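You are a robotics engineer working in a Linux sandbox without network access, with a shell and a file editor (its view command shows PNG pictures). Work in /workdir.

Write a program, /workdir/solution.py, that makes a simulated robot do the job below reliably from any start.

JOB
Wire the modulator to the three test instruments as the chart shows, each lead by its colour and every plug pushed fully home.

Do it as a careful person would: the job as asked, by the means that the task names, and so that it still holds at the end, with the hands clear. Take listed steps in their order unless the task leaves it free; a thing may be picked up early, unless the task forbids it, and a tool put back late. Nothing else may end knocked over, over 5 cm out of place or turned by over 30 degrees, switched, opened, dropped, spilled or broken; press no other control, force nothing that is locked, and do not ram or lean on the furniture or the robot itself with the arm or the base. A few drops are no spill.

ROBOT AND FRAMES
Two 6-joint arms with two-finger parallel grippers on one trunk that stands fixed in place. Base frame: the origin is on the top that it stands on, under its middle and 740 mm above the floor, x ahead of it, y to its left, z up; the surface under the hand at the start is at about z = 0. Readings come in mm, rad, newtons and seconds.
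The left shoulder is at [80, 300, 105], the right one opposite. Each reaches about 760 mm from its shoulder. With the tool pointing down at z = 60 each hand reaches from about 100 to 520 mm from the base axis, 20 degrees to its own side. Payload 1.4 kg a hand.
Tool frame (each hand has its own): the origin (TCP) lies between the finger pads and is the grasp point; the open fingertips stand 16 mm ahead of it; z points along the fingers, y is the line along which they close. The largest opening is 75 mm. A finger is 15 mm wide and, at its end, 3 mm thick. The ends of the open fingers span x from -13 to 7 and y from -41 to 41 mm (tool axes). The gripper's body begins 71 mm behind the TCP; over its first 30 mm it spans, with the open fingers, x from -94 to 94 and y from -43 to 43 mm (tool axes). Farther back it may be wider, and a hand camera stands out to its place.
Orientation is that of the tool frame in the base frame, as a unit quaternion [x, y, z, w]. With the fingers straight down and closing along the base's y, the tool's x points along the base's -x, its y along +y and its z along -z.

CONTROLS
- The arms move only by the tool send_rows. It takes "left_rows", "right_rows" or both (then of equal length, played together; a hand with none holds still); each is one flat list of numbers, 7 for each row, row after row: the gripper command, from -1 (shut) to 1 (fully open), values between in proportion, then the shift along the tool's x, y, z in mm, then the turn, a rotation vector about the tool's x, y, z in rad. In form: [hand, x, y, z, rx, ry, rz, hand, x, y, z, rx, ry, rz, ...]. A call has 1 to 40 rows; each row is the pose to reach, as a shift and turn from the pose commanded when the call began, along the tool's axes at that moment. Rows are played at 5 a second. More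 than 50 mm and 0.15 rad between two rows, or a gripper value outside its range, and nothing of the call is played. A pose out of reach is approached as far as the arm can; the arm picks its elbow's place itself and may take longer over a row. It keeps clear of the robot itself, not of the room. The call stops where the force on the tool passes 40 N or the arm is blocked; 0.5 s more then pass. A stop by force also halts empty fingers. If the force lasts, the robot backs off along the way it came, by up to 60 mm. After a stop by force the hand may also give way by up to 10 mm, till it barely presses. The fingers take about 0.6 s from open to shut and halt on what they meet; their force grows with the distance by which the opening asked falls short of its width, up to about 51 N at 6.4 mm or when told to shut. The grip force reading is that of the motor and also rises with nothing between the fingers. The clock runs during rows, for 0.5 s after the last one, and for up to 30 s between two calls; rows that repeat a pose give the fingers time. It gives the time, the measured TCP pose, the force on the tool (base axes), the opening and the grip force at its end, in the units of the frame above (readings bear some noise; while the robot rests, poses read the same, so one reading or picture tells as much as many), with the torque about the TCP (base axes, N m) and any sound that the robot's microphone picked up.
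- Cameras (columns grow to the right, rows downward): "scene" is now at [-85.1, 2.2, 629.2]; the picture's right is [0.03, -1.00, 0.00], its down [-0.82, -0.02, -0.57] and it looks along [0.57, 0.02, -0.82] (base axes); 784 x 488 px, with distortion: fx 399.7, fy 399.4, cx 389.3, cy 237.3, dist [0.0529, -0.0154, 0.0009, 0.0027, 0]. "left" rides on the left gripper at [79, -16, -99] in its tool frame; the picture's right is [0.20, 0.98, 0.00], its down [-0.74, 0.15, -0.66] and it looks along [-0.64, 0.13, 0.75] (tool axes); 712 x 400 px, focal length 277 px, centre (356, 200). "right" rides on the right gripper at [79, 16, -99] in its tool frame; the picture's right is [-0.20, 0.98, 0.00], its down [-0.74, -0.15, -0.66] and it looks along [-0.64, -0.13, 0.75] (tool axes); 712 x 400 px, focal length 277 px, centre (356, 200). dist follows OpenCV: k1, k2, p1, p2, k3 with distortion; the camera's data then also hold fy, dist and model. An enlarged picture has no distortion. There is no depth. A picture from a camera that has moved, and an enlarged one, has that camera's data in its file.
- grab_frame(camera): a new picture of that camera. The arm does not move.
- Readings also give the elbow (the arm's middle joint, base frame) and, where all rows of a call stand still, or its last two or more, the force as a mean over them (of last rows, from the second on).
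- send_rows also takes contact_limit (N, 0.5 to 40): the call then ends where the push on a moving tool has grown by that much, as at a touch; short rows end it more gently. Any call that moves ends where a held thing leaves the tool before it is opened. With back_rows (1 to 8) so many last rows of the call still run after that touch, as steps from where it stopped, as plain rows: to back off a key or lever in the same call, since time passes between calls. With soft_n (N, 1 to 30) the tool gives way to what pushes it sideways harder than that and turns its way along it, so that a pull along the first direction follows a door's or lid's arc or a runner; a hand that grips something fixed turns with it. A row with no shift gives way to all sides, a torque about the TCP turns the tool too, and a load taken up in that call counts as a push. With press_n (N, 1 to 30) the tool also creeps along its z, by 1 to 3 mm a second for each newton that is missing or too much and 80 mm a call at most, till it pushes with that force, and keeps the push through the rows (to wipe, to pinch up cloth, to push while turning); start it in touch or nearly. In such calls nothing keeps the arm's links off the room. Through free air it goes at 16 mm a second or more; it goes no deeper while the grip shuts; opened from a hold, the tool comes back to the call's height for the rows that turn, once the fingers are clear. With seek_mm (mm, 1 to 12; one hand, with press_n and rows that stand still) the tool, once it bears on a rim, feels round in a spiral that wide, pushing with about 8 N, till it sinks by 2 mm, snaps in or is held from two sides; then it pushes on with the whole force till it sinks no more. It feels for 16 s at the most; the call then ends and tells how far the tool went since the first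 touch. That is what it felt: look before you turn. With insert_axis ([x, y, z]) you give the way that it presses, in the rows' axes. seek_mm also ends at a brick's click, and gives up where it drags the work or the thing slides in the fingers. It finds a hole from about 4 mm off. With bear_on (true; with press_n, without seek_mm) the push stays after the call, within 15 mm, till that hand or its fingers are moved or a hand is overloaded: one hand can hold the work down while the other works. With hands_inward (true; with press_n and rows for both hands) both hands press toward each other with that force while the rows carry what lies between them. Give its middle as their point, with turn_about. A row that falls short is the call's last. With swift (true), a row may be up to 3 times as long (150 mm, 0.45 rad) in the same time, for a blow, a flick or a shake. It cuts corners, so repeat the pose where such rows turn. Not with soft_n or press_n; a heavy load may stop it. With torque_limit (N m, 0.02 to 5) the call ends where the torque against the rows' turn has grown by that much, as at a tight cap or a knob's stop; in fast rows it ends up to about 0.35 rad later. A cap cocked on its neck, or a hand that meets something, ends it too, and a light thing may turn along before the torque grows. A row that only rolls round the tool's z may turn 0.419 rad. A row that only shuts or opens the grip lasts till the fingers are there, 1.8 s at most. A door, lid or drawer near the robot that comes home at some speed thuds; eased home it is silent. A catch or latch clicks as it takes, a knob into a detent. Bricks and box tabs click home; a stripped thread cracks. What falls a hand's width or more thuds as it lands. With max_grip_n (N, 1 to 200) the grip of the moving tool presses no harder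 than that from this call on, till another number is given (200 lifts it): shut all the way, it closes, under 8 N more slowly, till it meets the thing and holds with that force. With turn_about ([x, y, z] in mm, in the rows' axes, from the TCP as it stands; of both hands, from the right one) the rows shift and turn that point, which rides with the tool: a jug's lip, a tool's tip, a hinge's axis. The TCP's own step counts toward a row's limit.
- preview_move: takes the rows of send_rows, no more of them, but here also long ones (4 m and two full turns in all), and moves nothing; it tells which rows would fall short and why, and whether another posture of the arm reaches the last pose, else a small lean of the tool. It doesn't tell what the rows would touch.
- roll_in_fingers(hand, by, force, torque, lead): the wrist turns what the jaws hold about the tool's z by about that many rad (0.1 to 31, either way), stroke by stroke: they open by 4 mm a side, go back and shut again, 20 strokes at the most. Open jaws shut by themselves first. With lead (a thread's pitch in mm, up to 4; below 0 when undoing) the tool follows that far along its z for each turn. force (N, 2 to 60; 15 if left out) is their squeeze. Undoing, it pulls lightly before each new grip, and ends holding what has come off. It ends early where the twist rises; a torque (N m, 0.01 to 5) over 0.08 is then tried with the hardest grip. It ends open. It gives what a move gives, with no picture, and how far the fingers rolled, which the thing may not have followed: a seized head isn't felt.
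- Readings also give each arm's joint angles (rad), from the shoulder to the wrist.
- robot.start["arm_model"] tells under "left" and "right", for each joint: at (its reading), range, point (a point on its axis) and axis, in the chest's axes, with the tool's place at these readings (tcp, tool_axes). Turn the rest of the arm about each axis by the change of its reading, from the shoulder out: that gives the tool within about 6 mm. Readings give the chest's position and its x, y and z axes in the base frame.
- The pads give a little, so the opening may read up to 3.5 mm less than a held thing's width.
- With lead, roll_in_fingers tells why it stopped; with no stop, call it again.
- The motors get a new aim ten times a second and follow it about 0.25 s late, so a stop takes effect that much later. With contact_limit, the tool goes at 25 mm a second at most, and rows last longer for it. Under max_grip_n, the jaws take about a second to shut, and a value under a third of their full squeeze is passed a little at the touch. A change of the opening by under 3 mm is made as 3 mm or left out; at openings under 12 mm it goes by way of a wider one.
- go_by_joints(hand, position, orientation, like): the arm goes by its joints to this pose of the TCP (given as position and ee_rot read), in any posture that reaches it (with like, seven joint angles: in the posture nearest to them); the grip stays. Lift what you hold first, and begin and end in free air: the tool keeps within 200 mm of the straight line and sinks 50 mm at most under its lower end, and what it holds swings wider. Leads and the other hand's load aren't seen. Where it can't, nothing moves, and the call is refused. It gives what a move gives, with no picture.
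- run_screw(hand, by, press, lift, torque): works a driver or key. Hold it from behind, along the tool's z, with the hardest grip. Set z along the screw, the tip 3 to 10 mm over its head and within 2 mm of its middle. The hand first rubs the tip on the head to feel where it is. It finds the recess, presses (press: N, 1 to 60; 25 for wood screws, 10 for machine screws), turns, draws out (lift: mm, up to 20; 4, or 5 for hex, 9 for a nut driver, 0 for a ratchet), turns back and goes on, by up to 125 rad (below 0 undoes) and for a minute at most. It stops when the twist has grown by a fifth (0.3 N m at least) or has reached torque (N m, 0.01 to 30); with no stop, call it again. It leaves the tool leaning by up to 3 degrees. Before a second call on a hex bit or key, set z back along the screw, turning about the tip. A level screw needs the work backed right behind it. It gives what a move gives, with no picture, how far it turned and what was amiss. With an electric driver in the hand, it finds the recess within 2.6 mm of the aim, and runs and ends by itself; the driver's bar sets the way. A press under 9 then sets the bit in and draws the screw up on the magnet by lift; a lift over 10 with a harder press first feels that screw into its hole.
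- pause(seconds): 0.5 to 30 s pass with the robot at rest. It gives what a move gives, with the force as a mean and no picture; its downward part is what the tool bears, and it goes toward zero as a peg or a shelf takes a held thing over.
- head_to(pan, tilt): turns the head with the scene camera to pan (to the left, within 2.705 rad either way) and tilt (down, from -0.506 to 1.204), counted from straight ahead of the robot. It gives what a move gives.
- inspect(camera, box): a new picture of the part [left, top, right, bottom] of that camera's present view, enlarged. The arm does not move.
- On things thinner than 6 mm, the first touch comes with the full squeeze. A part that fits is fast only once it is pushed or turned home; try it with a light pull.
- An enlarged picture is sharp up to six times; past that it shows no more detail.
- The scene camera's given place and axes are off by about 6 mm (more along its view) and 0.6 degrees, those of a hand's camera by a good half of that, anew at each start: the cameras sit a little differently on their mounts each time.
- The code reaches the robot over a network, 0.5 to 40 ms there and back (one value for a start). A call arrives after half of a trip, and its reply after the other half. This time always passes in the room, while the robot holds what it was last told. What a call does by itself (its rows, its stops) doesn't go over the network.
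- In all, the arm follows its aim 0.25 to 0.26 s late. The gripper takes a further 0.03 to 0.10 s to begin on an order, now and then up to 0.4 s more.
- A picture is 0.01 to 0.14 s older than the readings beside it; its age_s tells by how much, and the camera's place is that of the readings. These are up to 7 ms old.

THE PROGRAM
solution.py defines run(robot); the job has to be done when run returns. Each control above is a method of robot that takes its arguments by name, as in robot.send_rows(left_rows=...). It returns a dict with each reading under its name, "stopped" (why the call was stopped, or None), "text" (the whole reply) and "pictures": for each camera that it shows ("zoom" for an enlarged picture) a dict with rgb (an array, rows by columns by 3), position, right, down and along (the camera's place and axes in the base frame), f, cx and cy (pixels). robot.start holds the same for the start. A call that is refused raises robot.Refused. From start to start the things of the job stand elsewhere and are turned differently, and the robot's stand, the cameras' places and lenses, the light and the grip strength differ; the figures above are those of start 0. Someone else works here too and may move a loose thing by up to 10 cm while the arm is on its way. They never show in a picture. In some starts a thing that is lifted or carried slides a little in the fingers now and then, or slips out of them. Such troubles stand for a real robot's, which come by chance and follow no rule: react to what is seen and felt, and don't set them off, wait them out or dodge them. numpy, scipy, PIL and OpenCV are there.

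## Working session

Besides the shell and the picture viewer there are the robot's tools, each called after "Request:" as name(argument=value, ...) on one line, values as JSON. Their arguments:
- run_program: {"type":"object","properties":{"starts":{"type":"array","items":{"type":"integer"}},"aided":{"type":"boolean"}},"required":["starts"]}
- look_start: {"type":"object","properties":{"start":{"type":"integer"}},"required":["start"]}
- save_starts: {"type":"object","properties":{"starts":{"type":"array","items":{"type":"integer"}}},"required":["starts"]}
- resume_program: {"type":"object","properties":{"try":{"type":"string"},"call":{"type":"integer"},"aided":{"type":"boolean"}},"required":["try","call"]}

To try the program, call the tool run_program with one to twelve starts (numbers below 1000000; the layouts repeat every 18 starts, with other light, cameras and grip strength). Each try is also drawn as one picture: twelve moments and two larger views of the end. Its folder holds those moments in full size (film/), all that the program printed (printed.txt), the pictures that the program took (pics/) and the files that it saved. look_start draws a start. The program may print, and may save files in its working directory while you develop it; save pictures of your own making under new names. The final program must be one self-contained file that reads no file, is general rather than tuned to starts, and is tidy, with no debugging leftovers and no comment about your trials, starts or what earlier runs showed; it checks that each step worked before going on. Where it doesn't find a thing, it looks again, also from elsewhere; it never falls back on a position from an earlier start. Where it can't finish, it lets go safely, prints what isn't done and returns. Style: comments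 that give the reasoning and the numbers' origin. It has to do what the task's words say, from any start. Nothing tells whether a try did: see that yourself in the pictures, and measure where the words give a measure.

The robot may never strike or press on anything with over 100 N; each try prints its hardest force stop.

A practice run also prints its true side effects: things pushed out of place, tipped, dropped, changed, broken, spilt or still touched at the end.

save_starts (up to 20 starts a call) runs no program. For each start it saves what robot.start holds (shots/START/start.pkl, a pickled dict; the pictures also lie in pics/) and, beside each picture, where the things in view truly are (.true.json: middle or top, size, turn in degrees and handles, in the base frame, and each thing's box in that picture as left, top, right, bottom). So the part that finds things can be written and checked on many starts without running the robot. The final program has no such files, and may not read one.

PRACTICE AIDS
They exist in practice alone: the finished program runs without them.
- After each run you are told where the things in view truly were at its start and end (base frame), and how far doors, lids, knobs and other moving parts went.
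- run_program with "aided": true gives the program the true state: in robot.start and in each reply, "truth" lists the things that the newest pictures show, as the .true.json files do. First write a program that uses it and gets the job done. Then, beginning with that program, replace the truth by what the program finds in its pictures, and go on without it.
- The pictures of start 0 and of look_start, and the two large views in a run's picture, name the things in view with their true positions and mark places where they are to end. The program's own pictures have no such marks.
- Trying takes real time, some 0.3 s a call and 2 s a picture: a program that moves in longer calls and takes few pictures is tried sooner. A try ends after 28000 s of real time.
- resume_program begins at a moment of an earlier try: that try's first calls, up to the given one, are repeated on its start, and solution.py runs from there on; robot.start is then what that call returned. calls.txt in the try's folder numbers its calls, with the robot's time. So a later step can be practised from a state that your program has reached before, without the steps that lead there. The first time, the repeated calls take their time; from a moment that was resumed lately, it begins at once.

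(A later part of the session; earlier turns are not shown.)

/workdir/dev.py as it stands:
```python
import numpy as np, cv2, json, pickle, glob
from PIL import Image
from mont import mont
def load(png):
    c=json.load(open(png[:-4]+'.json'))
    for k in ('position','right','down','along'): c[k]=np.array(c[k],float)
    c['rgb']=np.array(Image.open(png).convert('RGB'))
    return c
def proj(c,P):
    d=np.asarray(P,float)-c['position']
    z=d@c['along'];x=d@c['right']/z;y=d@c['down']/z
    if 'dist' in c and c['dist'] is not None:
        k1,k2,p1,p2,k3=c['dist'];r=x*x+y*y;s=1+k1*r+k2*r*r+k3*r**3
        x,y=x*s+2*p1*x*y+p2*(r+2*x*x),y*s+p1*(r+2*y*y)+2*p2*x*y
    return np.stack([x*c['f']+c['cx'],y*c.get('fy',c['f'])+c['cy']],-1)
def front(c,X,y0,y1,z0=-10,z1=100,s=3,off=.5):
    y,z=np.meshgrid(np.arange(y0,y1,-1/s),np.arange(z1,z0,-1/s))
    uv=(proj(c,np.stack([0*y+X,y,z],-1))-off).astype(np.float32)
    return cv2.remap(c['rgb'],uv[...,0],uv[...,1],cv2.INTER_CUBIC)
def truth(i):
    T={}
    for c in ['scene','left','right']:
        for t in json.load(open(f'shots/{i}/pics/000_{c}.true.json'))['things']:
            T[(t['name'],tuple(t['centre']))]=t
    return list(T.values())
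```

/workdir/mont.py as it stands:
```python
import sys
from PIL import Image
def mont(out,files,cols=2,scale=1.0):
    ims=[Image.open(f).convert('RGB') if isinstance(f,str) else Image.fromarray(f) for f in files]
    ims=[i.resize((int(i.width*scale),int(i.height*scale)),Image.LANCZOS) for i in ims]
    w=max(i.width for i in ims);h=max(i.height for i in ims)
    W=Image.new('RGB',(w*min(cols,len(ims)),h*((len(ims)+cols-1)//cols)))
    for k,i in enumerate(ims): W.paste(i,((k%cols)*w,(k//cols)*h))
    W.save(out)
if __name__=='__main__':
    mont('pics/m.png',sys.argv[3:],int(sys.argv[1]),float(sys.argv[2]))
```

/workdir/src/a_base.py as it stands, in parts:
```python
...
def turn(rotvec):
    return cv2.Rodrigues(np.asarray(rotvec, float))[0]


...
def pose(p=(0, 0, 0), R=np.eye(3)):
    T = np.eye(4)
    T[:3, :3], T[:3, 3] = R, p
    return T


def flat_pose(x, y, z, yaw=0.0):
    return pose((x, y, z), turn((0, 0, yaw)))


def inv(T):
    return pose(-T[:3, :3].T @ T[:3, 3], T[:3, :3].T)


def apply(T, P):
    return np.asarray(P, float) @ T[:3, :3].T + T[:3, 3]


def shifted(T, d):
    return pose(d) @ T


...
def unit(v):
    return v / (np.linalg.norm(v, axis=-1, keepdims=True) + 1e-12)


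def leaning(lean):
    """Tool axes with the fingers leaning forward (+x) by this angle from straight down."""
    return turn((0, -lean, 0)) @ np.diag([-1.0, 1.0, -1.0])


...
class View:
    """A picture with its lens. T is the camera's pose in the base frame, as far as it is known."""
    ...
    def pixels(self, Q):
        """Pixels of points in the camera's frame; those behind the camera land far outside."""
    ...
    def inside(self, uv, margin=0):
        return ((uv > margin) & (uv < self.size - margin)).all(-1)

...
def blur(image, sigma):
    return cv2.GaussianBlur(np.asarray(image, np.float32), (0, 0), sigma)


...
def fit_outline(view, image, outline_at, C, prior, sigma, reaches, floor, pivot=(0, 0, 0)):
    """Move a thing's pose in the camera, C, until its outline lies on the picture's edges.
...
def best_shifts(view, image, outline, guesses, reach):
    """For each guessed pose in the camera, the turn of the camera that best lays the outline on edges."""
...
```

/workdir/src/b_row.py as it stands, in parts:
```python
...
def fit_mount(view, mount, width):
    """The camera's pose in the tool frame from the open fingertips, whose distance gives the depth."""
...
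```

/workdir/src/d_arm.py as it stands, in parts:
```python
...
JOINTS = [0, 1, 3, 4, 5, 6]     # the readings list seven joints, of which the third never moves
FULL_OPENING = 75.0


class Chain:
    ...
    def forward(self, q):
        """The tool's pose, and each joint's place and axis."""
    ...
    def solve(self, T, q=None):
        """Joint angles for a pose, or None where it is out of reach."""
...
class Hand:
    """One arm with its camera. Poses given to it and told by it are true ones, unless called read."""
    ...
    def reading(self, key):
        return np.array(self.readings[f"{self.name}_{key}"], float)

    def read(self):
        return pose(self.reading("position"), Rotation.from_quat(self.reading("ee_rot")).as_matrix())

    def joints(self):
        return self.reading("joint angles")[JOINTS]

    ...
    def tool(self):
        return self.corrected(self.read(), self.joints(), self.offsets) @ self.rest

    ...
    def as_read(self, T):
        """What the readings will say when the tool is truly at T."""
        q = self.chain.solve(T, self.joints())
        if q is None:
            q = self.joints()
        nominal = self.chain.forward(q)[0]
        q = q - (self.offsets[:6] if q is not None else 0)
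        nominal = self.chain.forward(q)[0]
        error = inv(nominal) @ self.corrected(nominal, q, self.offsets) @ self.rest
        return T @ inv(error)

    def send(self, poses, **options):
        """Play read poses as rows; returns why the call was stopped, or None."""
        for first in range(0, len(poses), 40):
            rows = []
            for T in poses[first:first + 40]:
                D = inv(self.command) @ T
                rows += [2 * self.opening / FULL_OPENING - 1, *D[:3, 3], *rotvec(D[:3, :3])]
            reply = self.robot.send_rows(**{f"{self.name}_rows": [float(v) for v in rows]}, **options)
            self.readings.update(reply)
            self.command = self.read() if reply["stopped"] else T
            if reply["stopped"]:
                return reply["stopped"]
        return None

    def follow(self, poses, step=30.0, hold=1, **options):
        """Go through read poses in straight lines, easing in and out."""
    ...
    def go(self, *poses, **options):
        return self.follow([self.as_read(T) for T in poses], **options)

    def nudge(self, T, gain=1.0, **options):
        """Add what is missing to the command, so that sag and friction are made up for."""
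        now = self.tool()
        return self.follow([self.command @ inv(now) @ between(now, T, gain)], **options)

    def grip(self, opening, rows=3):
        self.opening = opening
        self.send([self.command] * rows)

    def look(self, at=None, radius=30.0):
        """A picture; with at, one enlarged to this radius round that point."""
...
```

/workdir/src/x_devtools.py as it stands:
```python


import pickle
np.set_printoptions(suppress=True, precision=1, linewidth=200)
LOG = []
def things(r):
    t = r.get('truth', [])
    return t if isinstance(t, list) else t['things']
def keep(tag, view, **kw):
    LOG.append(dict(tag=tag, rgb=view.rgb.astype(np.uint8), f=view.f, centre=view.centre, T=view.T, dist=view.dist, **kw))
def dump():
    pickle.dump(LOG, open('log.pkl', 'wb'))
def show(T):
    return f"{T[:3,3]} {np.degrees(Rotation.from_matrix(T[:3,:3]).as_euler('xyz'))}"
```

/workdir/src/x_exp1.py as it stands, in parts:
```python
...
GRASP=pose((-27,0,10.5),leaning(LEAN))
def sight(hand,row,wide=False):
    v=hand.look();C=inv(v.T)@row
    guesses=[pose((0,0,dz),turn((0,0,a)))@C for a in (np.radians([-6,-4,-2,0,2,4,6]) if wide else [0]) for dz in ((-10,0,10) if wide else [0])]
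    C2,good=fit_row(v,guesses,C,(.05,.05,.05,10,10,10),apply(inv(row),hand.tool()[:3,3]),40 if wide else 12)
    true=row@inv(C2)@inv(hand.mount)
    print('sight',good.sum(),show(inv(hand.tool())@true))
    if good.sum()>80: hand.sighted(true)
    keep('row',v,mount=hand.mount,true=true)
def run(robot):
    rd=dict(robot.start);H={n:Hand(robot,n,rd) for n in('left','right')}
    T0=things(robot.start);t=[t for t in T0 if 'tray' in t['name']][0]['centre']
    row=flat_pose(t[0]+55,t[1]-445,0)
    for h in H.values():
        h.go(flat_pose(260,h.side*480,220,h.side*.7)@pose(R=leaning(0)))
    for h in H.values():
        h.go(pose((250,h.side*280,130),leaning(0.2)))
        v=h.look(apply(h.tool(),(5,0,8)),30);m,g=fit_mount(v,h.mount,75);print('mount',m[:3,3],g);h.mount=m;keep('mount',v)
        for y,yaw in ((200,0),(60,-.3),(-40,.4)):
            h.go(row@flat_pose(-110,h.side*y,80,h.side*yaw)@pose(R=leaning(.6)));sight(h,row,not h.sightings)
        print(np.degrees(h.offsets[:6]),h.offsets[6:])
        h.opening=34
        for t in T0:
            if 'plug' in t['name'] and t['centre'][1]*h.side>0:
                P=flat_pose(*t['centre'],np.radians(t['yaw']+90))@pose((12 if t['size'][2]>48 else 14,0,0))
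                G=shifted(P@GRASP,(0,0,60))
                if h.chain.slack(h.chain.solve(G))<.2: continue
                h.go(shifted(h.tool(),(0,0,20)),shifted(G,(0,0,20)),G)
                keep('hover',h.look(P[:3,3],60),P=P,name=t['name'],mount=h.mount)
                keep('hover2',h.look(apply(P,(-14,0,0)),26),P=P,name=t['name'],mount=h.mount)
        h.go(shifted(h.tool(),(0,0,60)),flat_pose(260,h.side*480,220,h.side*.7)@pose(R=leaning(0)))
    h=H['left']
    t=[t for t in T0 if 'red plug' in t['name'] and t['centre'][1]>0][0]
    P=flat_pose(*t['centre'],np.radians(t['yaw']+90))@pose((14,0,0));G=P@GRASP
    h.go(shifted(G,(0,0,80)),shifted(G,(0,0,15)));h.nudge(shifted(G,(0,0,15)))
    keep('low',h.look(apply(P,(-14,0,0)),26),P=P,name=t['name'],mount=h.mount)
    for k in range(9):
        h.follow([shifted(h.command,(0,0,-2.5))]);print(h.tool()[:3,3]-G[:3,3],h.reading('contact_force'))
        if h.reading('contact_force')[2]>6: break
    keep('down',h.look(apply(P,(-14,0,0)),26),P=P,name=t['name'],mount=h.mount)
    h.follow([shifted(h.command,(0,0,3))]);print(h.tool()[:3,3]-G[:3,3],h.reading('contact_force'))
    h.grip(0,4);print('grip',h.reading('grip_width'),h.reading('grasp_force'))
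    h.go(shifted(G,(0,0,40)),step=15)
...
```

Request:
run_program(starts=[0], aided=true)

```text
start 0: the program ran to its end; ended at 39 s after 51 calls; force stops 1, the hardest at 40 N; side effects: white lead b is still touched; picture: runs/008_start0/film.png
truly, at the start (base frame, mm): yellow lead middle [322.0, -64.0, 3.0]; yellow plug middle [400.0, 158.0, 7.0], turned -34.0 degrees; yellow plug middle [280.0, -293.0, 7.0], turned -172.0 degrees; white lead middle [178.0, 93.0, 3.0]; white plug middle [249.0, 317.0, 7.0], turned -33.0 degrees; white plug middle [145.0, -140.0, 7.0], turned -173.0 degrees; red lead middle [326.0, 89.0, 3.0]; red plug middle [360.0, 318.0, 7.0], turned -22.0 degrees; red plug middle [361.0, -131.0, 7.0], turned -143.0 degrees; black lead middle [290.0, -24.0, 4.0]; black plug middle [280.0, 208.0, 7.0], turned -14.0 degrees; black plug middle [332.0, -255.0, 7.0], turned -159.0 degrees; reject tray middle [395.0, 465.0, 14.0], turned -90.0 degrees; capacitor holder middle [280.0, 500.0, 6.0], turned -90.0 degrees; red thumb nut middle [328.0, 592.0, 110.0], turned -90.0 degrees; spacer sleeve middle [328.0, 592.0, 85.0], turned -90.0 degrees
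truly, at the end (base frame, mm): yellow lead middle [322.0, -64.0, 3.0]; yellow plug middle [400.0, 158.0, 7.0], turned -34.0 degrees; yellow plug middle [280.0, -293.0, 7.0], turned -172.0 degrees; white lead middle [160.0, 99.0, 4.0]; white plug middle [235.0, 323.0, 8.0], turned -106.0 degrees; white plug middle [54.0, -112.0, 11.0], turned -146.0 degrees; red lead middle [326.0, 89.0, 3.0]; red plug middle [360.0, 318.0, 7.0], turned -22.0 degrees; red plug middle [361.0, -131.0, 7.0], turned -143.0 degrees; black lead middle [290.0, -24.0, 4.0]; black plug middle [280.0, 208.0, 7.0], turned -14.0 degrees; black plug middle [332.0, -255.0, 7.0], turned -159.0 degrees; new capacitor middle [280.0, 500.0, 29.0], turned -90.0 degrees; capacitor holder middle [280.0, 500.0, 6.0], turned -90.0 degrees; reject tray middle [395.0, 465.0, 14.0], turned -90.0 degrees; wiring chart middle [649.0, 20.0, 133.0], turned -90.0 degrees
mount [  81.2  -12.2 -100. ] 0.6964285714285714
sight 373 [1.4 3.1 2.4] [-1.7 -0.4  2.8]
sight 361 [1.3 2.7 2.4] [-0.5  0.   0.4]
sight 338 [-1.8 -0.7  0.1] [-0.4  0.5 -0.3]
[ 0.3  0.3  0.3 -0.   1.8 -2.3] [ 0.3 -2.  -1.5]
mount [ 80.7  17.1 -98.2] 0.625
sight 392 [ 1.  -5.4  1.8] [ 2.   0.3 -1.8]
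sight 286 [ 2.8 -1.2  2.1] [ 0.5 -0.2 -0.5]
sight 318 [0.8 0.9 2.9] [ 0.  -0.5  0.5]
[ 0.3  1.3  0.1 -0.2  2.2 -1.3] [-0.2 -0.7  2.3]
[-306.2 -417.9   -4.2] [-7.1  7.7 27.2]
[-306.3 -418.5   -3. ] [-5.1  8.  23.4]
grip 27.1 51.5
sight 222 [ 2.  -1.6  0. ] [-0.1 -0.7  0.5]
sight 283 [ 1.9 -1.4  4.7] [-0.3 -0.2 -0.1]
[{'name': 'red plug', 'centre': [360.0, 318.0, 7.0], 'size': [14.0, 14.0, 46.0], 'yaw': -22.0, 'tilt': 90, 'foot_top_z': [0.0, 14.0]}, {'name': 'red plug', 'centre': [361.0, -131.0, 7.0], 'size': [14.0, 14.0, 46.0], 'yaw': -143.0, 'tilt': 88, 'foot_top_z': [0.0, 15.0]}] [  85.9 -129.3    1.1] [ -7.8   2.5 -23.9]
```

```bash
cd /workdir; cat runs/008_start0/calls.txt | cut -c1-200 | tail -22; python3 -c "
from dev import *
L=pickle.load(open('runs/008_start0/log.pkl','rb'))
print([l['tag'] for l in L])
mont('pics/m.png',[l['rgb'] for l in L if l['tag'] in('hover','hover2')][:8]+sorted(glob.glob('runs/008_start0/film/*'))[7:11],4,.55)
"
```

```text
30 29.5 s send_rows
31 29.5 s inspect
32 29.5 s inspect
33 30.2 s send_rows
34 30.2 s inspect
35 30.3 s inspect
36 31.0 s send_rows
37 31.9 s send_rows
38 32.8 s send_rows
39 32.8 s inspect
40 33.8 s send_rows
41 33.8 s inspect
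42 34.7 s send_rows
43 36.2 s send_rows
44 36.9 s send_rows
45 37.0 s inspect
46 37.7 s send_rows
47 37.7 s grab_frame
48 39.1 s send_rows
49 39.1 s grab_frame
50 39.2 s inspect
51 39.2 s grab_frame
['mount', 'row', 'row', 'row', 'hover', 'hover2', 'hover', 'hover2', 'hover', 'hover2', 'mount', 'row', 'row', 'row', 'hover', 'hover2', 'hover', 'hover2', 'low', 'down', 'held', 'row', 'row', 'held']
```

View /workdir/pics/m.png

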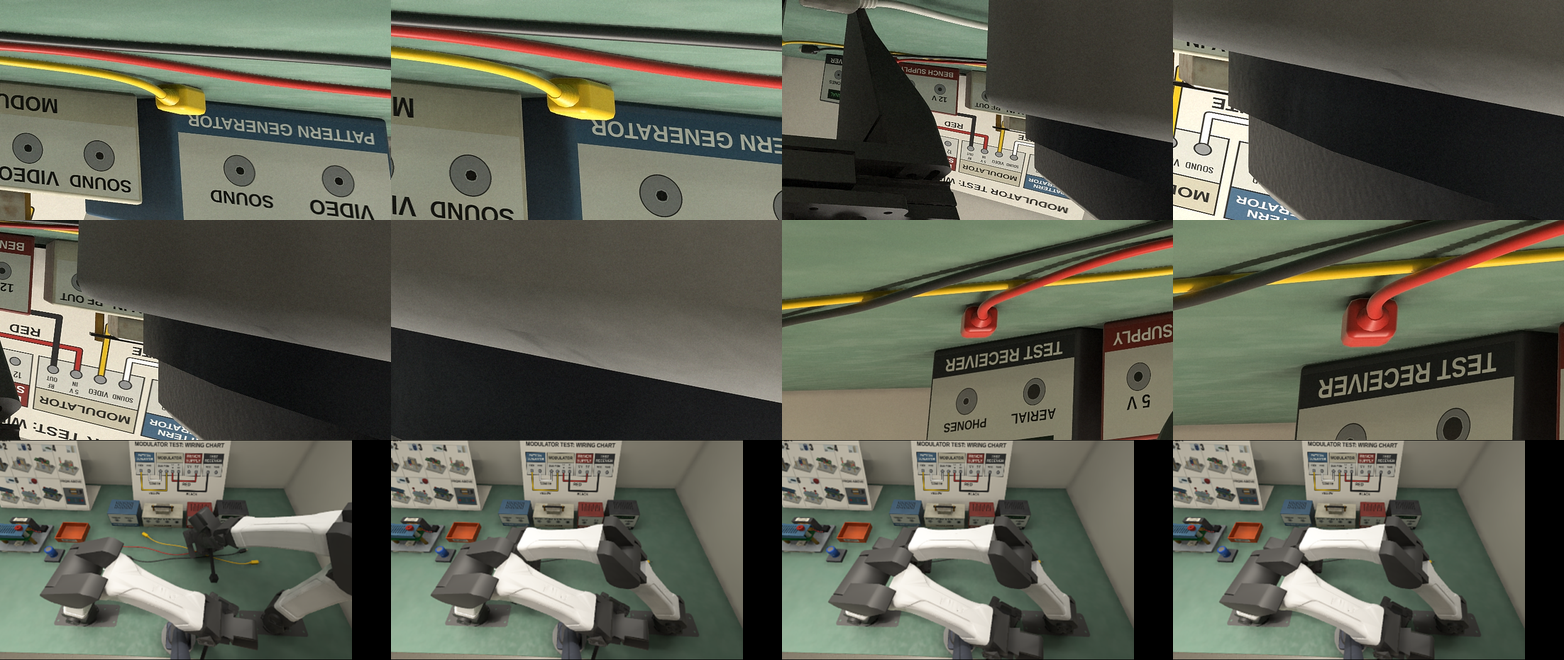

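```bash
cd /workdir; cat >> src/x_devtools.py <<'E'
class Proxy:
    def __init__(s, robot):
        s.r = robot; s.start = robot.start; s.Refused = robot.Refused; s.n = 0; s.f = open('replies.txt', 'w'); s.last = robot.start
    def __getattr__(s, name):
        def call(**kw):
            s.n += 1
            r = getattr(s.r, name)(**kw)
            short = {k: ((len(v) // 7, np.round(v[-7:], 2).tolist()) if k.endswith('_rows') and isinstance(v, list) else v) for k, v in kw.items()}
            side = 'right' if 'left_rows' in kw else 'left' if 'right_rows' in kw else 'xxxx'
            lines = [l for l in r['text'].split('\n') if not l.startswith(('chest', 'head', side, 'left joints', 'right joints')) and 'elbow:' not in l]
            s.f.write(f"#{s.n} {name} {short} :: {' | '.join(lines)}\n"); s.f.flush(); s.last = r
            return r
        return call
E
sed -i 's/^    rd=dict(robot.start)/    robot=Proxy(robot);rd=dict(robot.start)/' src/x_exp1.py
sed -i 's/^        h.go(shifted(h.tool(),(0,0,60)),flat_pose(260.*/&\n        dump();return/' src/x_exp1.py
cat src/a_base.py src/b_row.py src/d_arm.py src/x_devtools.py src/x_exp1.py > solution.py
```

```text
(no output)
```

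Request:
run_program(starts=[0], aided=true)

```text
start 0: the program ran to its end; ended at 18 s after 21 calls; force stops 0; side effects: white lead b is still touched; picture: runs/009_start0/film.png
truly, at the start (base frame, mm): yellow lead middle [322.0, -64.0, 3.0]; yellow plug middle [400.0, 158.0, 7.0], turned -34.0 degrees; yellow plug middle [280.0, -293.0, 7.0], turned -172.0 degrees; white lead middle [178.0, 93.0, 3.0]; white plug middle [249.0, 317.0, 7.0], turned -33.0 degrees; white plug middle [145.0, -140.0, 7.0], turned -173.0 degrees; red lead middle [326.0, 89.0, 3.0]; red plug middle [360.0, 318.0, 7.0], turned -22.0 degrees; red plug middle [361.0, -131.0, 7.0], turned -143.0 degrees; black lead middle [290.0, -24.0, 4.0]; black plug middle [280.0, 208.0, 7.0], turned -14.0 degrees; black plug middle [332.0, -255.0, 7.0], turned -159.0 degrees; reject tray middle [395.0, 465.0, 14.0], turned -90.0 degrees; capacitor holder middle [280.0, 500.0, 6.0], turned -90.0 degrees; red thumb nut middle [328.0, 592.0, 110.0], turned -90.0 degrees; spacer sleeve middle [328.0, 592.0, 85.0], turned -90.0 degrees
truly, at the end (base frame, mm): yellow lead middle [322.0, -64.0, 3.0]; yellow plug middle [400.0, 158.0, 7.0], turned -34.0 degrees; yellow plug middle [280.0, -293.0, 7.0], turned -172.0 degrees; white lead middle [157.0, 97.0, 3.0]; red lead middle [326.0, 89.0, 3.0]; red plug middle [360.0, 318.0, 7.0], turned -22.0 degrees; red plug middle [361.0, -131.0, 7.0], turned -143.0 degrees; black lead middle [290.0, -24.0, 4.0]; black plug middle [280.0, 208.0, 7.0], turned -14.0 degrees; black plug middle [332.0, -255.0, 7.0], turned -159.0 degrees
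mount [  81.2  -12.2 -100. ] 0.7142857142857143
sight 378 [1.6 3.4 2.8] [-1.8 -0.5  2.9]
sight 360 [1.  2.6 1.7] [-0.4  0.1  0.3]
sight 335 [-1.6 -0.5  0.9] [-0.5  0.4 -0.3]
[ 0.2  0.3  0.3 -0.1  1.9 -2.4] [ 0.  -1.9 -1.8]
```

```bash
cd /workdir; grep send_rows runs/009_start0/replies.txt | tail -6 | cut -c1-900
```

```text
#9 send_rows {'left_rows': (9, [1.0, -20.83, -96.52, 19.19, -0.4, -0.01, -0.59])} :: t: 12.5 | left_position: [225.4, -116.5, 35.3] | left_ee_rot: [-0.035, 0.96, -0.016, 0.279] | left_contact_force: [0.0, 3.5, -0.1] | left_moment: [-0.03, 0.03, -0.02] | left_grip_width: 75.0 | left_grasp_force: 0.1 | left_joint angles: [1.302, 0.59, 0.0, 1.433, 0.941, 2.11, 1.326]
#11 send_rows {'left_rows': (19, [-0.09, -100.43, 127.55, 61.27, -0.33, -0.12, -0.47])} :: t: 14.1 | left_position: [143.3, -143.3, 19.5] | left_ee_rot: [0.076, 0.95, -0.044, 0.3] | left_contact_force: [2.3, -0.1, 5.5] | left_moment: [-0.04, 0.02, 0.06] | left_grip_width: 33.6 | left_grasp_force: 0.0 | left_joint angles: [1.511, 0.607, 0.0, 1.48, 0.859, 2.157, 1.293] | left hand out of reach, approached as far as the arm can: row 5 (row 5: the arm would meet the robot's body; short by 26.0 mm and 0.07 rad)
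#14 send_rows {'left_rows': (32, [-0.09, -47.12, 210.62, 26.74, -0.0, -0.0, -0.01])} :: t: 15.7 | left_position: [43.4, -117.4, 20.4] | left_ee_rot: [0.231, 0.918, -0.114, 0.301] | left_contact_force: [4.6, -4.6, 4.6] | left_moment: [0.1, -0.15, -0.1] | left_grip_width: 33.8 | left_grasp_force: 0.7 | left_joint angles: [1.752, 0.414, 0.0, 1.792, 0.627, 2.159, 1.164] | left hand out of reach, approached as far as the arm can: row 5 (row 5: the arm would meet the robot's body; short by 13.0 mm and 0.035 rad)
#17 send_rows {'left_rows': (37, [-0.09, -46.45, -97.13, 42.03, -0.12, -0.01, -0.15])} :: t: 16.4 | left_position: [43.4, -117.4, 20.3] | left_ee_rot: [0.231, 0.918, -0.114, 0.301] | left_contact_force: [3.6, -3.6, 4.3] | left_moment: [0.08, -0.16, -0.07] | left_grip_width: 33.8 | left_grasp_force: 0.5 | left_joint angles: [1.752, 0.414, 0.0, 1.792, 0.627, 2.159, 1.164] | left hand out of reach, approached as far as the arm can: row 1 (row 1: the arm would meet the robot's body; short by 10.0 mm and 0.035 rad)
#20 send_rows {'left_rows': (40, [-0.09, -187.11, 143.38, -44.16, 0.14, 0.69, 0.47])} :: t: 17.3 | left_position: [43.3, -117.3, 20.3] | left_ee_rot: [0.231, 0.918, -0.114, 0.301] | left_contact_force: [3.2, -3.2, 4.9] | left_moment: [0.04, -0.14, -0.08] | left_grip_width: 33.8 | left_grasp_force: 0.5 | left_joint angles: [1.752, 0.414, 0.0, 1.792, 0.627, 2.159, 1.164] | left hand out of reach, approached as far as the arm can: row 1 (row 1: the arm would meet the robot's body; short by 10.0 mm and 0.035 rad)
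#21 send_rows {'left_rows': (2, [-0.09, -8.44, 4.4, -2.52, -0.01, 0.01, -0.02])} :: t: 18.2 | left_position: [41.5, -113.5, 21.9] | left_ee_rot: [0.23, 0.926, -0.117, 0.274] | left_contact_force: [-0.2, -4.4, 1.4] | left_moment: [0.0, -0.1, -0.02] | left_grip_width: 33.7 | left_grasp_force: 0.1 | left_joint angles: [1.735, 0.393, 0.0, 1.806, 0.632, 2.1, 1.162]
```

```bash
cd /workdir; grep send_rows runs/009_start0/replies.txt | head -5 | cut -c1-900 | sed 's/| [a-z]*_contact.*angles//'
```

```text
#1 send_rows {'left_rows': (11, [1.0, 137.91, 182.7, -89.48, -0.01, 0.0, -0.7])} :: t: 1.6 | left_position: [337.3, 382.4, 172.3] | left_ee_rot: [-0.161, 0.987, 0.0, 0.004] : [-0.293, 0.246, 0.0, 1.356, 1.531, 1.569, 0.028] | left hand out of reach, approached as far as the arm can: row 5 (row 5: joint 4 at its end (1 is at the shoulder); short by 10.0 mm and 0.035 rad)
#2 send_rows {'right_rows': (11, [1.0, 137.08, -182.96, -90.75, 0.01, 0.0, 0.69])} :: t: 3.3 | right_position: [329.0, -387.8, 173.1] | right_ee_rot: [0.175, 0.984, -0.001, 0.004] : [-0.319, 0.222, 0.0, 1.384, 1.527, 1.573, 0.031] | right hand out of reach, approached as far as the arm can: row 6 (row 6: joint 4 at its end (1 is at the shoulder); short by 28.0 mm and 0.087 rad)
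#3 send_rows {'left_rows': (10, [1.0, 136.49, -146.53, 90.0, 0.07, -0.19, 0.7])} :: t: 5.8 | left_position: [254.2, 198.0, 80.3] | left_ee_rot: [0.188, 0.977, -0.022, 0.101] : [0.476, -0.215, 0.0, 2.178, 0.972, 1.587, 0.094]
#5 send_rows {'left_rows': (7, [1.0, -78.27, -60.0, 66.88, 0.0, -0.4, -0.0])} :: t: 7.8 | left_position: [314.7, 110.6, 32.0] | left_ee_rot: [0.179, 0.938, -0.058, 0.292] : [0.696, -0.096, 0.0, 2.368, 0.286, 1.747, 0.265]
#7 send_rows {'left_rows': (8, [1.0, -0.91, -142.63, -3.53, 0.2, 0.02, 0.2])} :: t: 10.1 | left_position: [262.5, -22.4, 34.6] | left_ee_rot: [0.299, 0.907, -0.115, 0.272] : [1.051, 0.138, 0.0, 2.114, 0.316, 1.756, 0.358]
```

```bash
cd /workdir; python3 - <<'E'
s=open('src/d_arm.py').read()
s=s.replace('''            self.command = self.read() if reply["stopped"] else T
            if reply["stopped"]:
                return reply["stopped"]
        return None
''','''            # A row that falls short ends the call too, but is told in the text alone.
            why = reply["stopped"] or ("out of reach" if "out of reach" in reply["text"] else None)
            self.command = self.read() if why else T
            if why:
                return why
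        return None
''')
s=s.replace('''        q = self.chain.solve(T, self.joints())
        if q is None:
            q = self.joints()
        nominal = self.chain.forward(q)[0]
        q = q - (self.offsets[:6] if q is not None else 0)
''','''        q = self.chain.solve(T)
        q = self.joints() if q is None else q - self.offsets[:6]
''')
s=s.replace('''    def nudge(''','''    def travel(self, goal):
        """Up, across above the instruments, and down. Across goes by the joints, so that it stays in reach."""
        ends = []
        for T in (self.command, self.as_read(goal)):
            raised = (shifted(T, (0, 0, up)) for up in np.linspace(max(0, TRAVEL_HEIGHT - T[2, 3]), 0, 5))
            ends.append(next((q for q in map(self.chain.solve, raised) if q is not None), self.joints()))
        across = [self.chain.forward(q)[0] for q in np.linspace(*ends, 9)]
        floors = np.linspace(min(across[0][2, 3], TRAVEL_HEIGHT), min(across[-1][2, 3], TRAVEL_HEIGHT), 9)
        across = [shifted(T, (0, 0, max(0, floor - T[2, 3]))) for T, floor in zip(across, floors)]
        return self.follow(across + [self.as_read(goal)], step=35)

    def nudge(''')
s=s.replace('FULL_OPENING = 75.0\n','FULL_OPENING = 75.0\nTRAVEL_HEIGHT = 130.0           # of the TCP: the tallest case, the fingertips ahead of it and a margin\n')
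open('src/d_arm.py','w').write(s)
s=open('src/x_exp1.py').read()
s=s.replace("\n        dump();return","")
s=s.replace("h.go(flat_pose(260,h.side*480,220,h.side*.7)@pose(R=leaning(0)))","h.travel(flat_pose(290,h.side*500,200,h.side*.7)@pose(R=leaning(.5)))")
s=s.replace("h.go(shifted(h.tool(),(0,0,60)),flat_pose(260,h.side*480,220,h.side*.7)@pose(R=leaning(0)))","h.travel(flat_pose(290,h.side*500,200,h.side*.7)@pose(R=leaning(.5)))")
s=s.replace("h.go(pose((250,h.side*280,130),leaning(0.2)))","h.travel(pose((250,h.side*280,130),leaning(0.2)))")
s=s.replace("h.go(shifted(h.tool(),(0,0,20)),shifted(G,(0,0,20)),G)","h.travel(G)")
s=s.replace("h.go(shifted(G,(0,0,80)),shifted(G,(0,0,15)));","h.travel(shifted(G,(0,0,40)));h.go(shifted(G,(0,0,15)));")
open('src/x_exp1.py','w').write(s)
E
cat src/a_base.py src/b_row.py src/d_arm.py src/x_devtools.py src/x_exp1.py > solution.py
```

```text
(no output)
```

Request:
run_program(starts=[0], aided=true)

```text
start 0: the program ran to its end; ended at 64 s after 57 calls; force stops 0; side effects: red lead a is still touched; picture: runs/010_start0/film.png
truly, at the start (base frame, mm): yellow lead middle [322.0, -64.0, 3.0]; yellow plug middle [400.0, 158.0, 7.0], turned -34.0 degrees; yellow plug middle [280.0, -293.0, 7.0], turned -172.0 degrees; white lead middle [178.0, 93.0, 3.0]; white plug middle [249.0, 317.0, 7.0], turned -33.0 degrees; white plug middle [145.0, -140.0, 7.0], turned -173.0 degrees; red lead middle [326.0, 89.0, 3.0]; red plug middle [360.0, 318.0, 7.0], turned -22.0 degrees; red plug middle [361.0, -131.0, 7.0], turned -143.0 degrees; black lead middle [290.0, -24.0, 4.0]; black plug middle [280.0, 208.0, 7.0], turned -14.0 degrees; black plug middle [332.0, -255.0, 7.0], turned -159.0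 degrees; reject tray middle [395.0, 465.0, 14.0], turned -90.0 degrees; capacitor holder middle [280.0, 500.0, 6.0], turned -90.0 degrees; red thumb nut middle [328.0, 592.0, 110.0], turned -90.0 degrees; spacer sleeve middle [328.0, 592.0, 85.0], turned -90.0 degrees
truly, at the end (base frame, mm): yellow lead middle [323.0, -64.0, 3.0]; yellow plug middle [400.0, 158.0, 7.0], turned -34.0 degrees; yellow plug middle [280.0, -293.0, 7.0], turned -172.0 degrees; white lead middle [178.0, 93.0, 3.0]; white plug middle [249.0, 317.0, 7.0], turned -33.0 degrees; white plug middle [145.0, -140.0, 7.0], turned -173.0 degrees; red lead middle [277.0, -20.0, 12.0]; red plug middle [408.0, 61.0, 39.0], turned -90.0 degrees; red plug middle [373.0, -155.0, 8.0], turned -119.0 degrees; black lead middle [289.0, -25.0, 3.0]; black plug middle [280.0, 208.0, 7.0], turned -14.0 degrees; black plug middle [332.0, -255.0, 7.0], turned -159.0 degrees; wiring chart middle [649.0, 20.0, 133.0], turned -90.0 degrees; reject tray middle [395.0, 465.0, 14.0], turned -90.0 degrees
mount [  81.2  -12.2 -100.1] 0.7142857142857143
sight 231 [2.2 2.  1.7] [-1.3 -0.3  2.7]
sight 495 [-0.8  2.1  0.7] [-0.5 -0.   0.1]
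sight 329 [-0.6 -1.2  1.2] [-0.3 -0.1 -0.1]
[ 0.4  0.1  0.3  0.   1.7 -2. ] [ 0.3 -2.1 -1. ]
mount [ 80.7  17.1 -98.3] 0.7142857142857143
sight 309 [ 2.2 -3.9  1.8] [ 1.7 -0.9 -1.7]
sight 488 [ 0.2 -1.7  0.4] [ 0.4  0.5 -0.2]
sight 301 [0.7 0.5 2.1] [ 0.1 -0.7  0.3]
[ 0.3  0.4  0.1 -0.1  2.1 -1.2] [-1.8  0.6 -1.2]
[ 0.7  0.3 11.6] [-0.4 -0.6  1.6]
[1.2 0.7 8.7] [-0.1  0.3  1. ]
[0.8 0.3 6.6] [ 0.4 -0.9  1.1]
[1.2 0.4 3.9] [0.3 0.2 0.9]
[0.9 0.5 0.9] [-0.6  0.6  1. ]
[ 0.7  0.9 -2.2] [-1.   0.1  1.2]
[ 0.7  1.2 -3.2] [ 1.4 -3.2  6.3]
[ 0.8  0.9 -2.5] [ 0.7 -0.7 -1.4]
grip 12.8 51.4
sight 342 [ 0.9 -1.4 -1.1] [0.4 0.2 0.3]
sight 338 [-0.2  0.3  0.1] [-0.1 -0.  -0. ]
[{'name': 'red plug', 'centre': [408.0, 61.0, 39.0], 'size': [14.0, 14.0, 46.0], 'yaw': -90.0, 'tilt': 90, 'foot_top_z': [32.0, 46.0]}, {'name': 'red plug', 'centre': [373.0, -155.0, 8.0], 'size': [14.0, 14.0, 46.0], 'yaw': -119.0, 'tilt': 88, 'foot_top_z': [0.0, 15.0]}] [419.5  59.6  37.6] [ 0.   0.3 -0. ]
```

```bash
cd /workdir; grep -c "out of reach" runs/010_start0/replies.txt; python3 -c "
from dev import *
L=pickle.load(open('runs/010_start0/log.pkl','rb'))
mont('pics/m.png',[l['rgb'][::-1,::-1] for l in L if l['tag'] in('hover2','low','down','held')]+[L[-2]['rgb'][::-1,::-1],[l for l in L if l['tag']=='hover'][1]['rgb'][::-1,::-1]],3,.7)
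"
```

```text
0
```

View /workdir/pics/m.png

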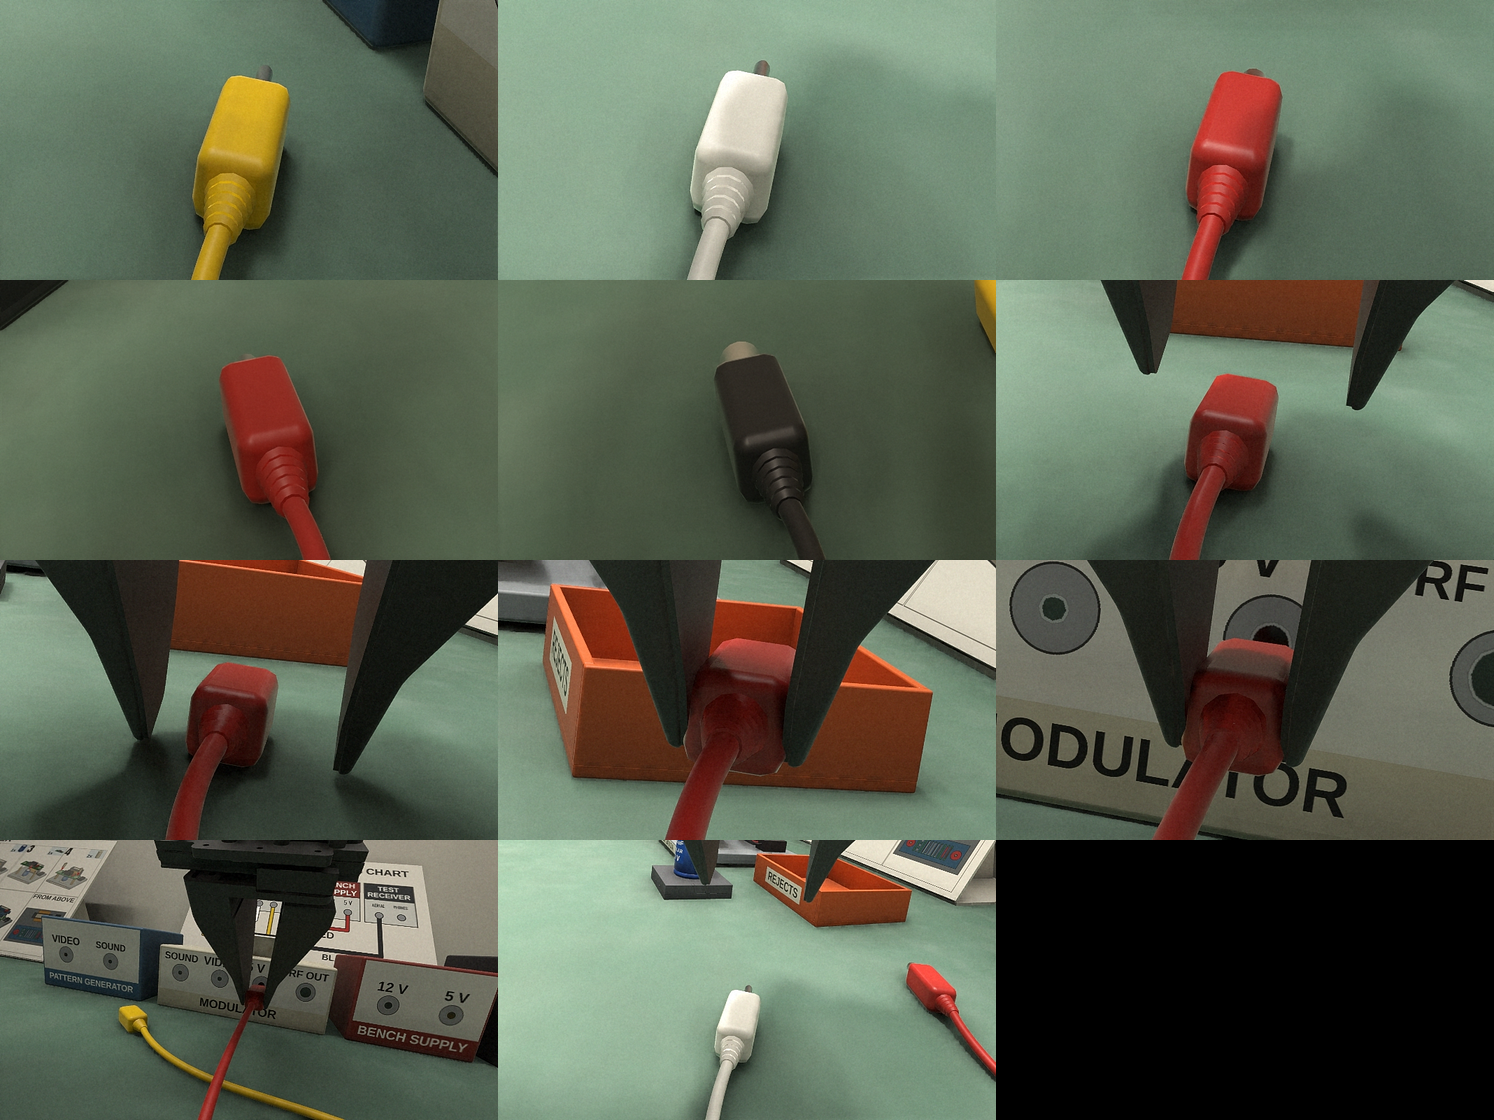

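```bash
cd /workdir; cat > src/c_plug.py <<'E'


# ---------------------------------------------------------------- the plugs

# Plug frame: origin in the middle of the body's front face, x along the pin, z up.
BODY_LENGTH, BODY_HALF, BODY_ROUNDING = 26.0, 7.0, 2.2


def body_corners():
    r = BODY_ROUNDING
    return np.array([(x, y, z) for x in (-r, r - BODY_LENGTH)
                     for y in (BODY_HALF - r, r - BODY_HALF) for z in (BODY_HALF - r, r - BODY_HALF)])


def plug_outline(C):
    """The silhouette of the rounded body at pose C in the camera; its bright side is the inside."""
    eye = inv(C)[:3, 3]
    corners = body_corners()
    Q = apply(C, corners)
    hull = corners[cv2.convexHull((1000 * Q[:, :2] / Q[:, 2:]).astype(np.float32), returnPoints=False)[:, 0]]
    sides = []
    for a, b in zip(hull, np.roll(hull, -1, 0)):
        out = unit(np.cross(b - a, a - eye))
        sides.append((a, b, out * np.sign(out @ (a - corners.mean(0)))))
    rows = []
    for (a, b, out), (_, _, next_out) in zip(sides, sides[1:] + sides[:1]):
        seen_length = np.linalg.norm(np.cross(b - a, unit(a - eye)))
        for s in np.linspace(0, 1, 2 + int(seen_length / 0.6)):
            rows.append((a + s * (b - a) + BODY_ROUNDING * out, unit(b - a), -out))
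        for s in (0.33, 0.67):
            n = unit(out + s * (next_out - out))
            rows.append((b + BODY_ROUNDING * n, unit(np.cross(n, b - eye)), -n))
    return tuple(np.array(rows).transpose(1, 0, 2))


def not_mat(view, sigma=1.0):
    """Red over green: low on the mat, in light or shade, and higher on a lead of any colour."""
    rgb = blur(view.rgb, sigma) + 6
    return np.minimum(np.log(rgb[..., 0] / rgb[..., 1]), 0.35)
E
cat > t_plug.py <<'E'
exec(''.join(open(f'src/{f}.py').read() for f in('a_base','b_row','c_plug','d_arm','x_devtools')))
from mont import mont
def V(l):
    v=View(dict(rgb=l['rgb'],f=l['f'][0],fy=l['f'][1],cx=l['centre'][0],cy=l['centre'][1],position=l['T'][:3,3],right=l['T'][:3,0],down=l['T'][:3,1],along=l['T'][:3,2],dist=l['dist']));return v
def draw(v,C,good=None,outline=None):
    im=v.rgb.astype(np.uint8).copy();P=(outline or plug_outline(C))[0]
    for k,u in enumerate(v.pixels(apply(C,P))-.5): cv2.circle(im,tuple((u*16).astype(int)),16,(0,255,255) if good is None or k>=len(good) or good[k] else (255,0,255),-1,cv2.LINE_AA,4)
    return im
if __name__=='__main__':
    L=[l for l in pickle.load(open('runs/010_start0/log.pkl','rb')) if l['tag'] in('hover2','low')]
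    from dev import load
    Z=[(View(load('runs/003_start0/pics/004_zoom.png')),flat_pose(400,158,7,np.radians(56))@pose((12,0,0))),(View(load('runs/003_start0/pics/005_zoom.png')),flat_pose(360,318,7,np.radians(68))@pose((14,0,0)))]
    W=[(V(l),l['P']) for l in L]
    ims=[]
    for v,P in W+Z:
        im=not_mat(v);o=[]
        C0=inv(v.T)@P
        G=best_shifts(v,im*4,plug_outline(C0),[C0],100)[0]
        for BODY_LENGTH in (24,26,28,30):
          for BODY_ROUNDING in (1.5,2,2.5,3):
            C,good,seen=fit_outline(v,im,plug_outline,G,G,(.03,.03,.1,10,10,10),(16,10,6,4,3,2),.01,(-13,0,0))
            o.append((good.mean(),BODY_LENGTH,BODY_ROUNDING,C,good))
        o.sort(key=lambda o:-o[0]);print([(round(a[0],2),a[1],a[2]) for a in o[:4]],show(inv(P)@v.T@o[0][3]))
        _,BODY_LENGTH,BODY_ROUNDING,C,good=o[0];ims.append(draw(v,C,good))
    mont('pics/m.png',[ims[i] for i in (0,1,4,6,7)]+[np.dstack([np.clip(not_mat(W[4][0])*300+150,0,255).astype(np.uint8)]*3)],3,.7)
E
python3 t_plug.py
```

```text
[(np.float64(0.81), 30, 3), (np.float64(0.81), 28, 3), (np.float64(0.75), 30, 2.5), (np.float64(0.7), 28, 2.5)] [ 2.6  0.8 -3.6] [-0.9  3.1  0.8]
[(np.float64(0.81), 28, 3), (np.float64(0.81), 30, 3), (np.float64(0.74), 30, 2.5), (np.float64(0.74), 28, 2.5)] [ 0.9  1.  -1.4] [ 0.4 -0.1  0.5]
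[(np.float64(0.74), 30, 3), (np.float64(0.69), 30, 2.5), (np.float64(0.68), 28, 3), (np.float64(0.67), 30, 2)] [ 5.6  2.3 -3.9] [-1.1  1.9  1. ]
[(np.float64(0.79), 28, 3), (np.float64(0.77), 30, 3), (np.float64(0.74), 30, 2.5), (np.float64(0.74), 28, 2.5)] [ 2.9 -3.3 -4. ] [ 0.3  0.9 -0.4]
[(np.float64(0.48), 28, 3), (np.float64(0.48), 28, 2.5), (np.float64(0.43), 30, 3), (np.float64(0.39), 26, 2.5)] [ 14.5  -4.9 -10.4] [-2.7 -0.8 -0.2]
[(np.float64(0.81), 30, 3), (np.float64(0.77), 28, 3), (np.float64(0.75), 30, 2.5), (np.float64(0.73), 28, 2.5)] [ 5.1  2.6 -3.7] [0.2 1.  1.4]
[(np.float64(0.74), 28, 2.5), (np.float64(0.72), 28, 2), (np.float64(0.72), 28, 3), (np.float64(0.66), 30, 3)] [ -2.2 -12.8  -2.3] [-1.7  0.4  3.2]
[(np.float64(0.8), 28, 3), (np.float64(0.73), 28, 2.5), (np.float64(0.72), 26, 2), (np.float64(0.71), 30, 3)] [-7.4 -4.4 -2.9] [-0.6  2.7  2.4]
```

View /workdir/pics/m.png

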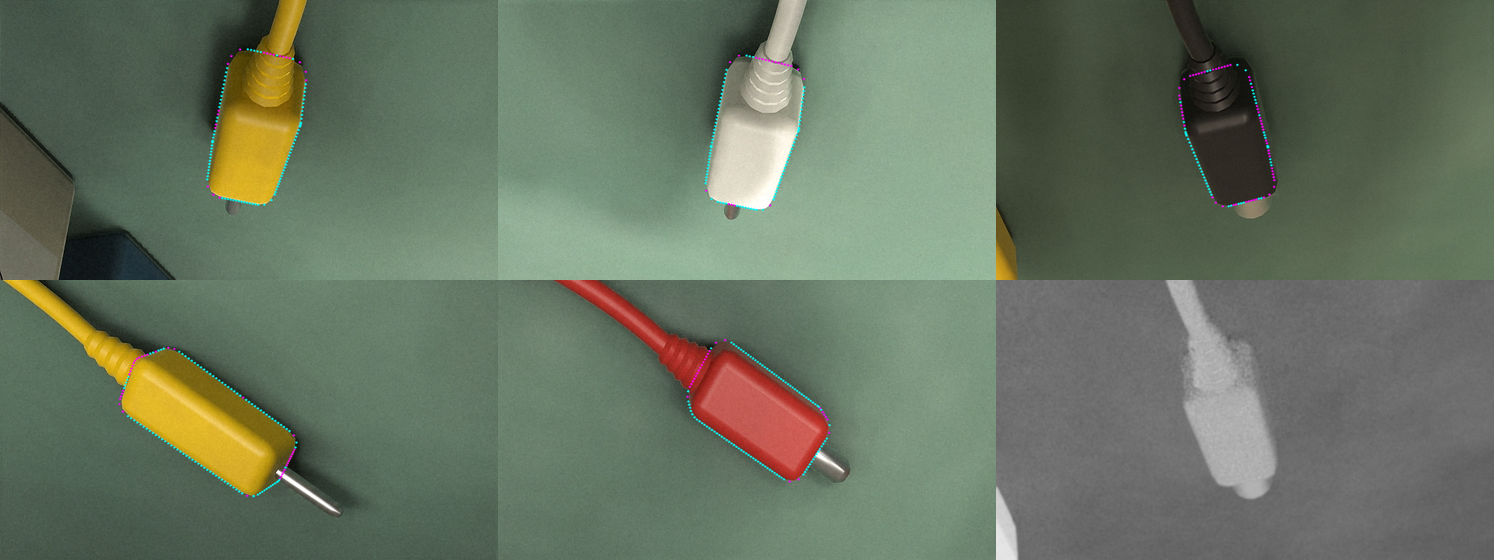

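```bash
cd /workdir; sed -i 's/= 26.0, 7.0, 2.2/= 28.0, 7.0, 2.9/' src/c_plug.py
python3 - <<'E'
s=open('src/x_exp1.py').read()
head=s[:s.index('def run')]
open('src/x_common.py','w').write(head+'''
def save_state(obj):
    import io
    class P(pickle.Pickler):
        def persistent_id(s,o): return 'robot' if isinstance(o,Proxy) else ('cls:'+o.__name__ if isinstance(o,type) and o.__name__ in globals() and o.__module__==__name__ else None)
        def reducer_override(s,o):
            if not isinstance(o,type) and type(o).__module__==__name__ and not isinstance(o,Proxy): return (type(o).__new__ if False else __import__('copyreg')._reconstructor,(type(o),object,None),o.__dict__)
            return NotImplemented
    with open('state.pkl','wb') as f: P(f).dump(obj)
def load_state(path,robot):
    class U(pickle.Unpickler):
        def persistent_load(s,i): return robot if i=='robot' else globals()[i[4:]]
    return U(open(path,'rb')).load()
def tell(h,S,held,tag=''):
    print(tag,show(inv(S)@h.tool()@held),'F',h.reading('contact_force'),'M',h.reading('moment')*1000,'w',h.reading('grip_width'),[l for l in h.readings['text'].split('\\n') if not l.startswith(('left_','right_','chest','head','t:','left joints','right joints'))])
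''')
open('src/x_exp2.py','w').write('''
def run(robot):
    robot=Proxy(robot);rd=dict(robot.start);H={n:Hand(robot,n,rd) for n in('left','right')}
    T0=things(robot.start);t=[t for t in T0 if 'tray' in t['name']][0]['centre']
    row=flat_pose(t[0]+55,t[1]-445,0)
    h=H['left']
    h.travel(pose((250,h.side*280,130),leaning(0.2)))
    v=h.look(apply(h.tool(),(5,0,8)),30);m,g=fit_mount(v,h.mount,75);h.mount=m
    for y,yaw in ((200,0),(60,-.3),(-40,.4)):
        h.go(row@flat_pose(-110,h.side*y,80,h.side*yaw)@pose(R=leaning(.6)));sight(h,row,not h.sightings)
    h.opening=30
    t=[t for t in T0 if 'yellow plug' in t['name'] and t['centre'][1]>0][0]
    P=flat_pose(*t['centre'],np.radians(t['yaw']+90))@pose((11.5,0,0));G=P@GRASP
    h.travel(shifted(G,(0,0,40)));h.go(shifted(G,(0,0,12)));h.nudge(shifted(G,(0,0,12)))
    print(h.follow([shifted(h.command,(0,0,-20))],step=3,hold=0,contact_limit=5),h.tool()[:3,3]-G[:3,3],h.reading('contact_force'))
    h.grip(0,4);print('grip',h.reading('grip_width'),h.reading('grasp_force'),h.tool()[:3,3]-G[:3,3])
    h.go(shifted(G,(0,0,40)),step=15)
    S=row@pose((0,82,38))
    h.go(S@pose((-100,0,8),turn((0,.28,0)))@GRASP,step=20)
    keep('held',h.look(apply(h.tool()@inv(GRASP),(-14,0,0)),16),name=t['name'],mount=h.mount)
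    h.go(S@pose((-24,0,0))@GRASP,step=20)
    sight(h,row);h.nudge(S@pose((-24,0,0))@GRASP);sight(h,row)
    keep('held',h.look(apply(h.tool()@inv(GRASP),(-14,0,0)),16),name=t['name'],mount=h.mount)
    r=robot.grab_frame(camera='left');print([t for t in things(r) if t['name']=='yellow plug'],show(h.tool()@inv(GRASP)))
    dump();save_state((H,row,S))
''')
E
cat src/a_base.py src/b_row.py src/c_plug.py src/d_arm.py src/x_devtools.py src/x_common.py src/x_exp2.py > solution.py
```

```text
(no output)
```

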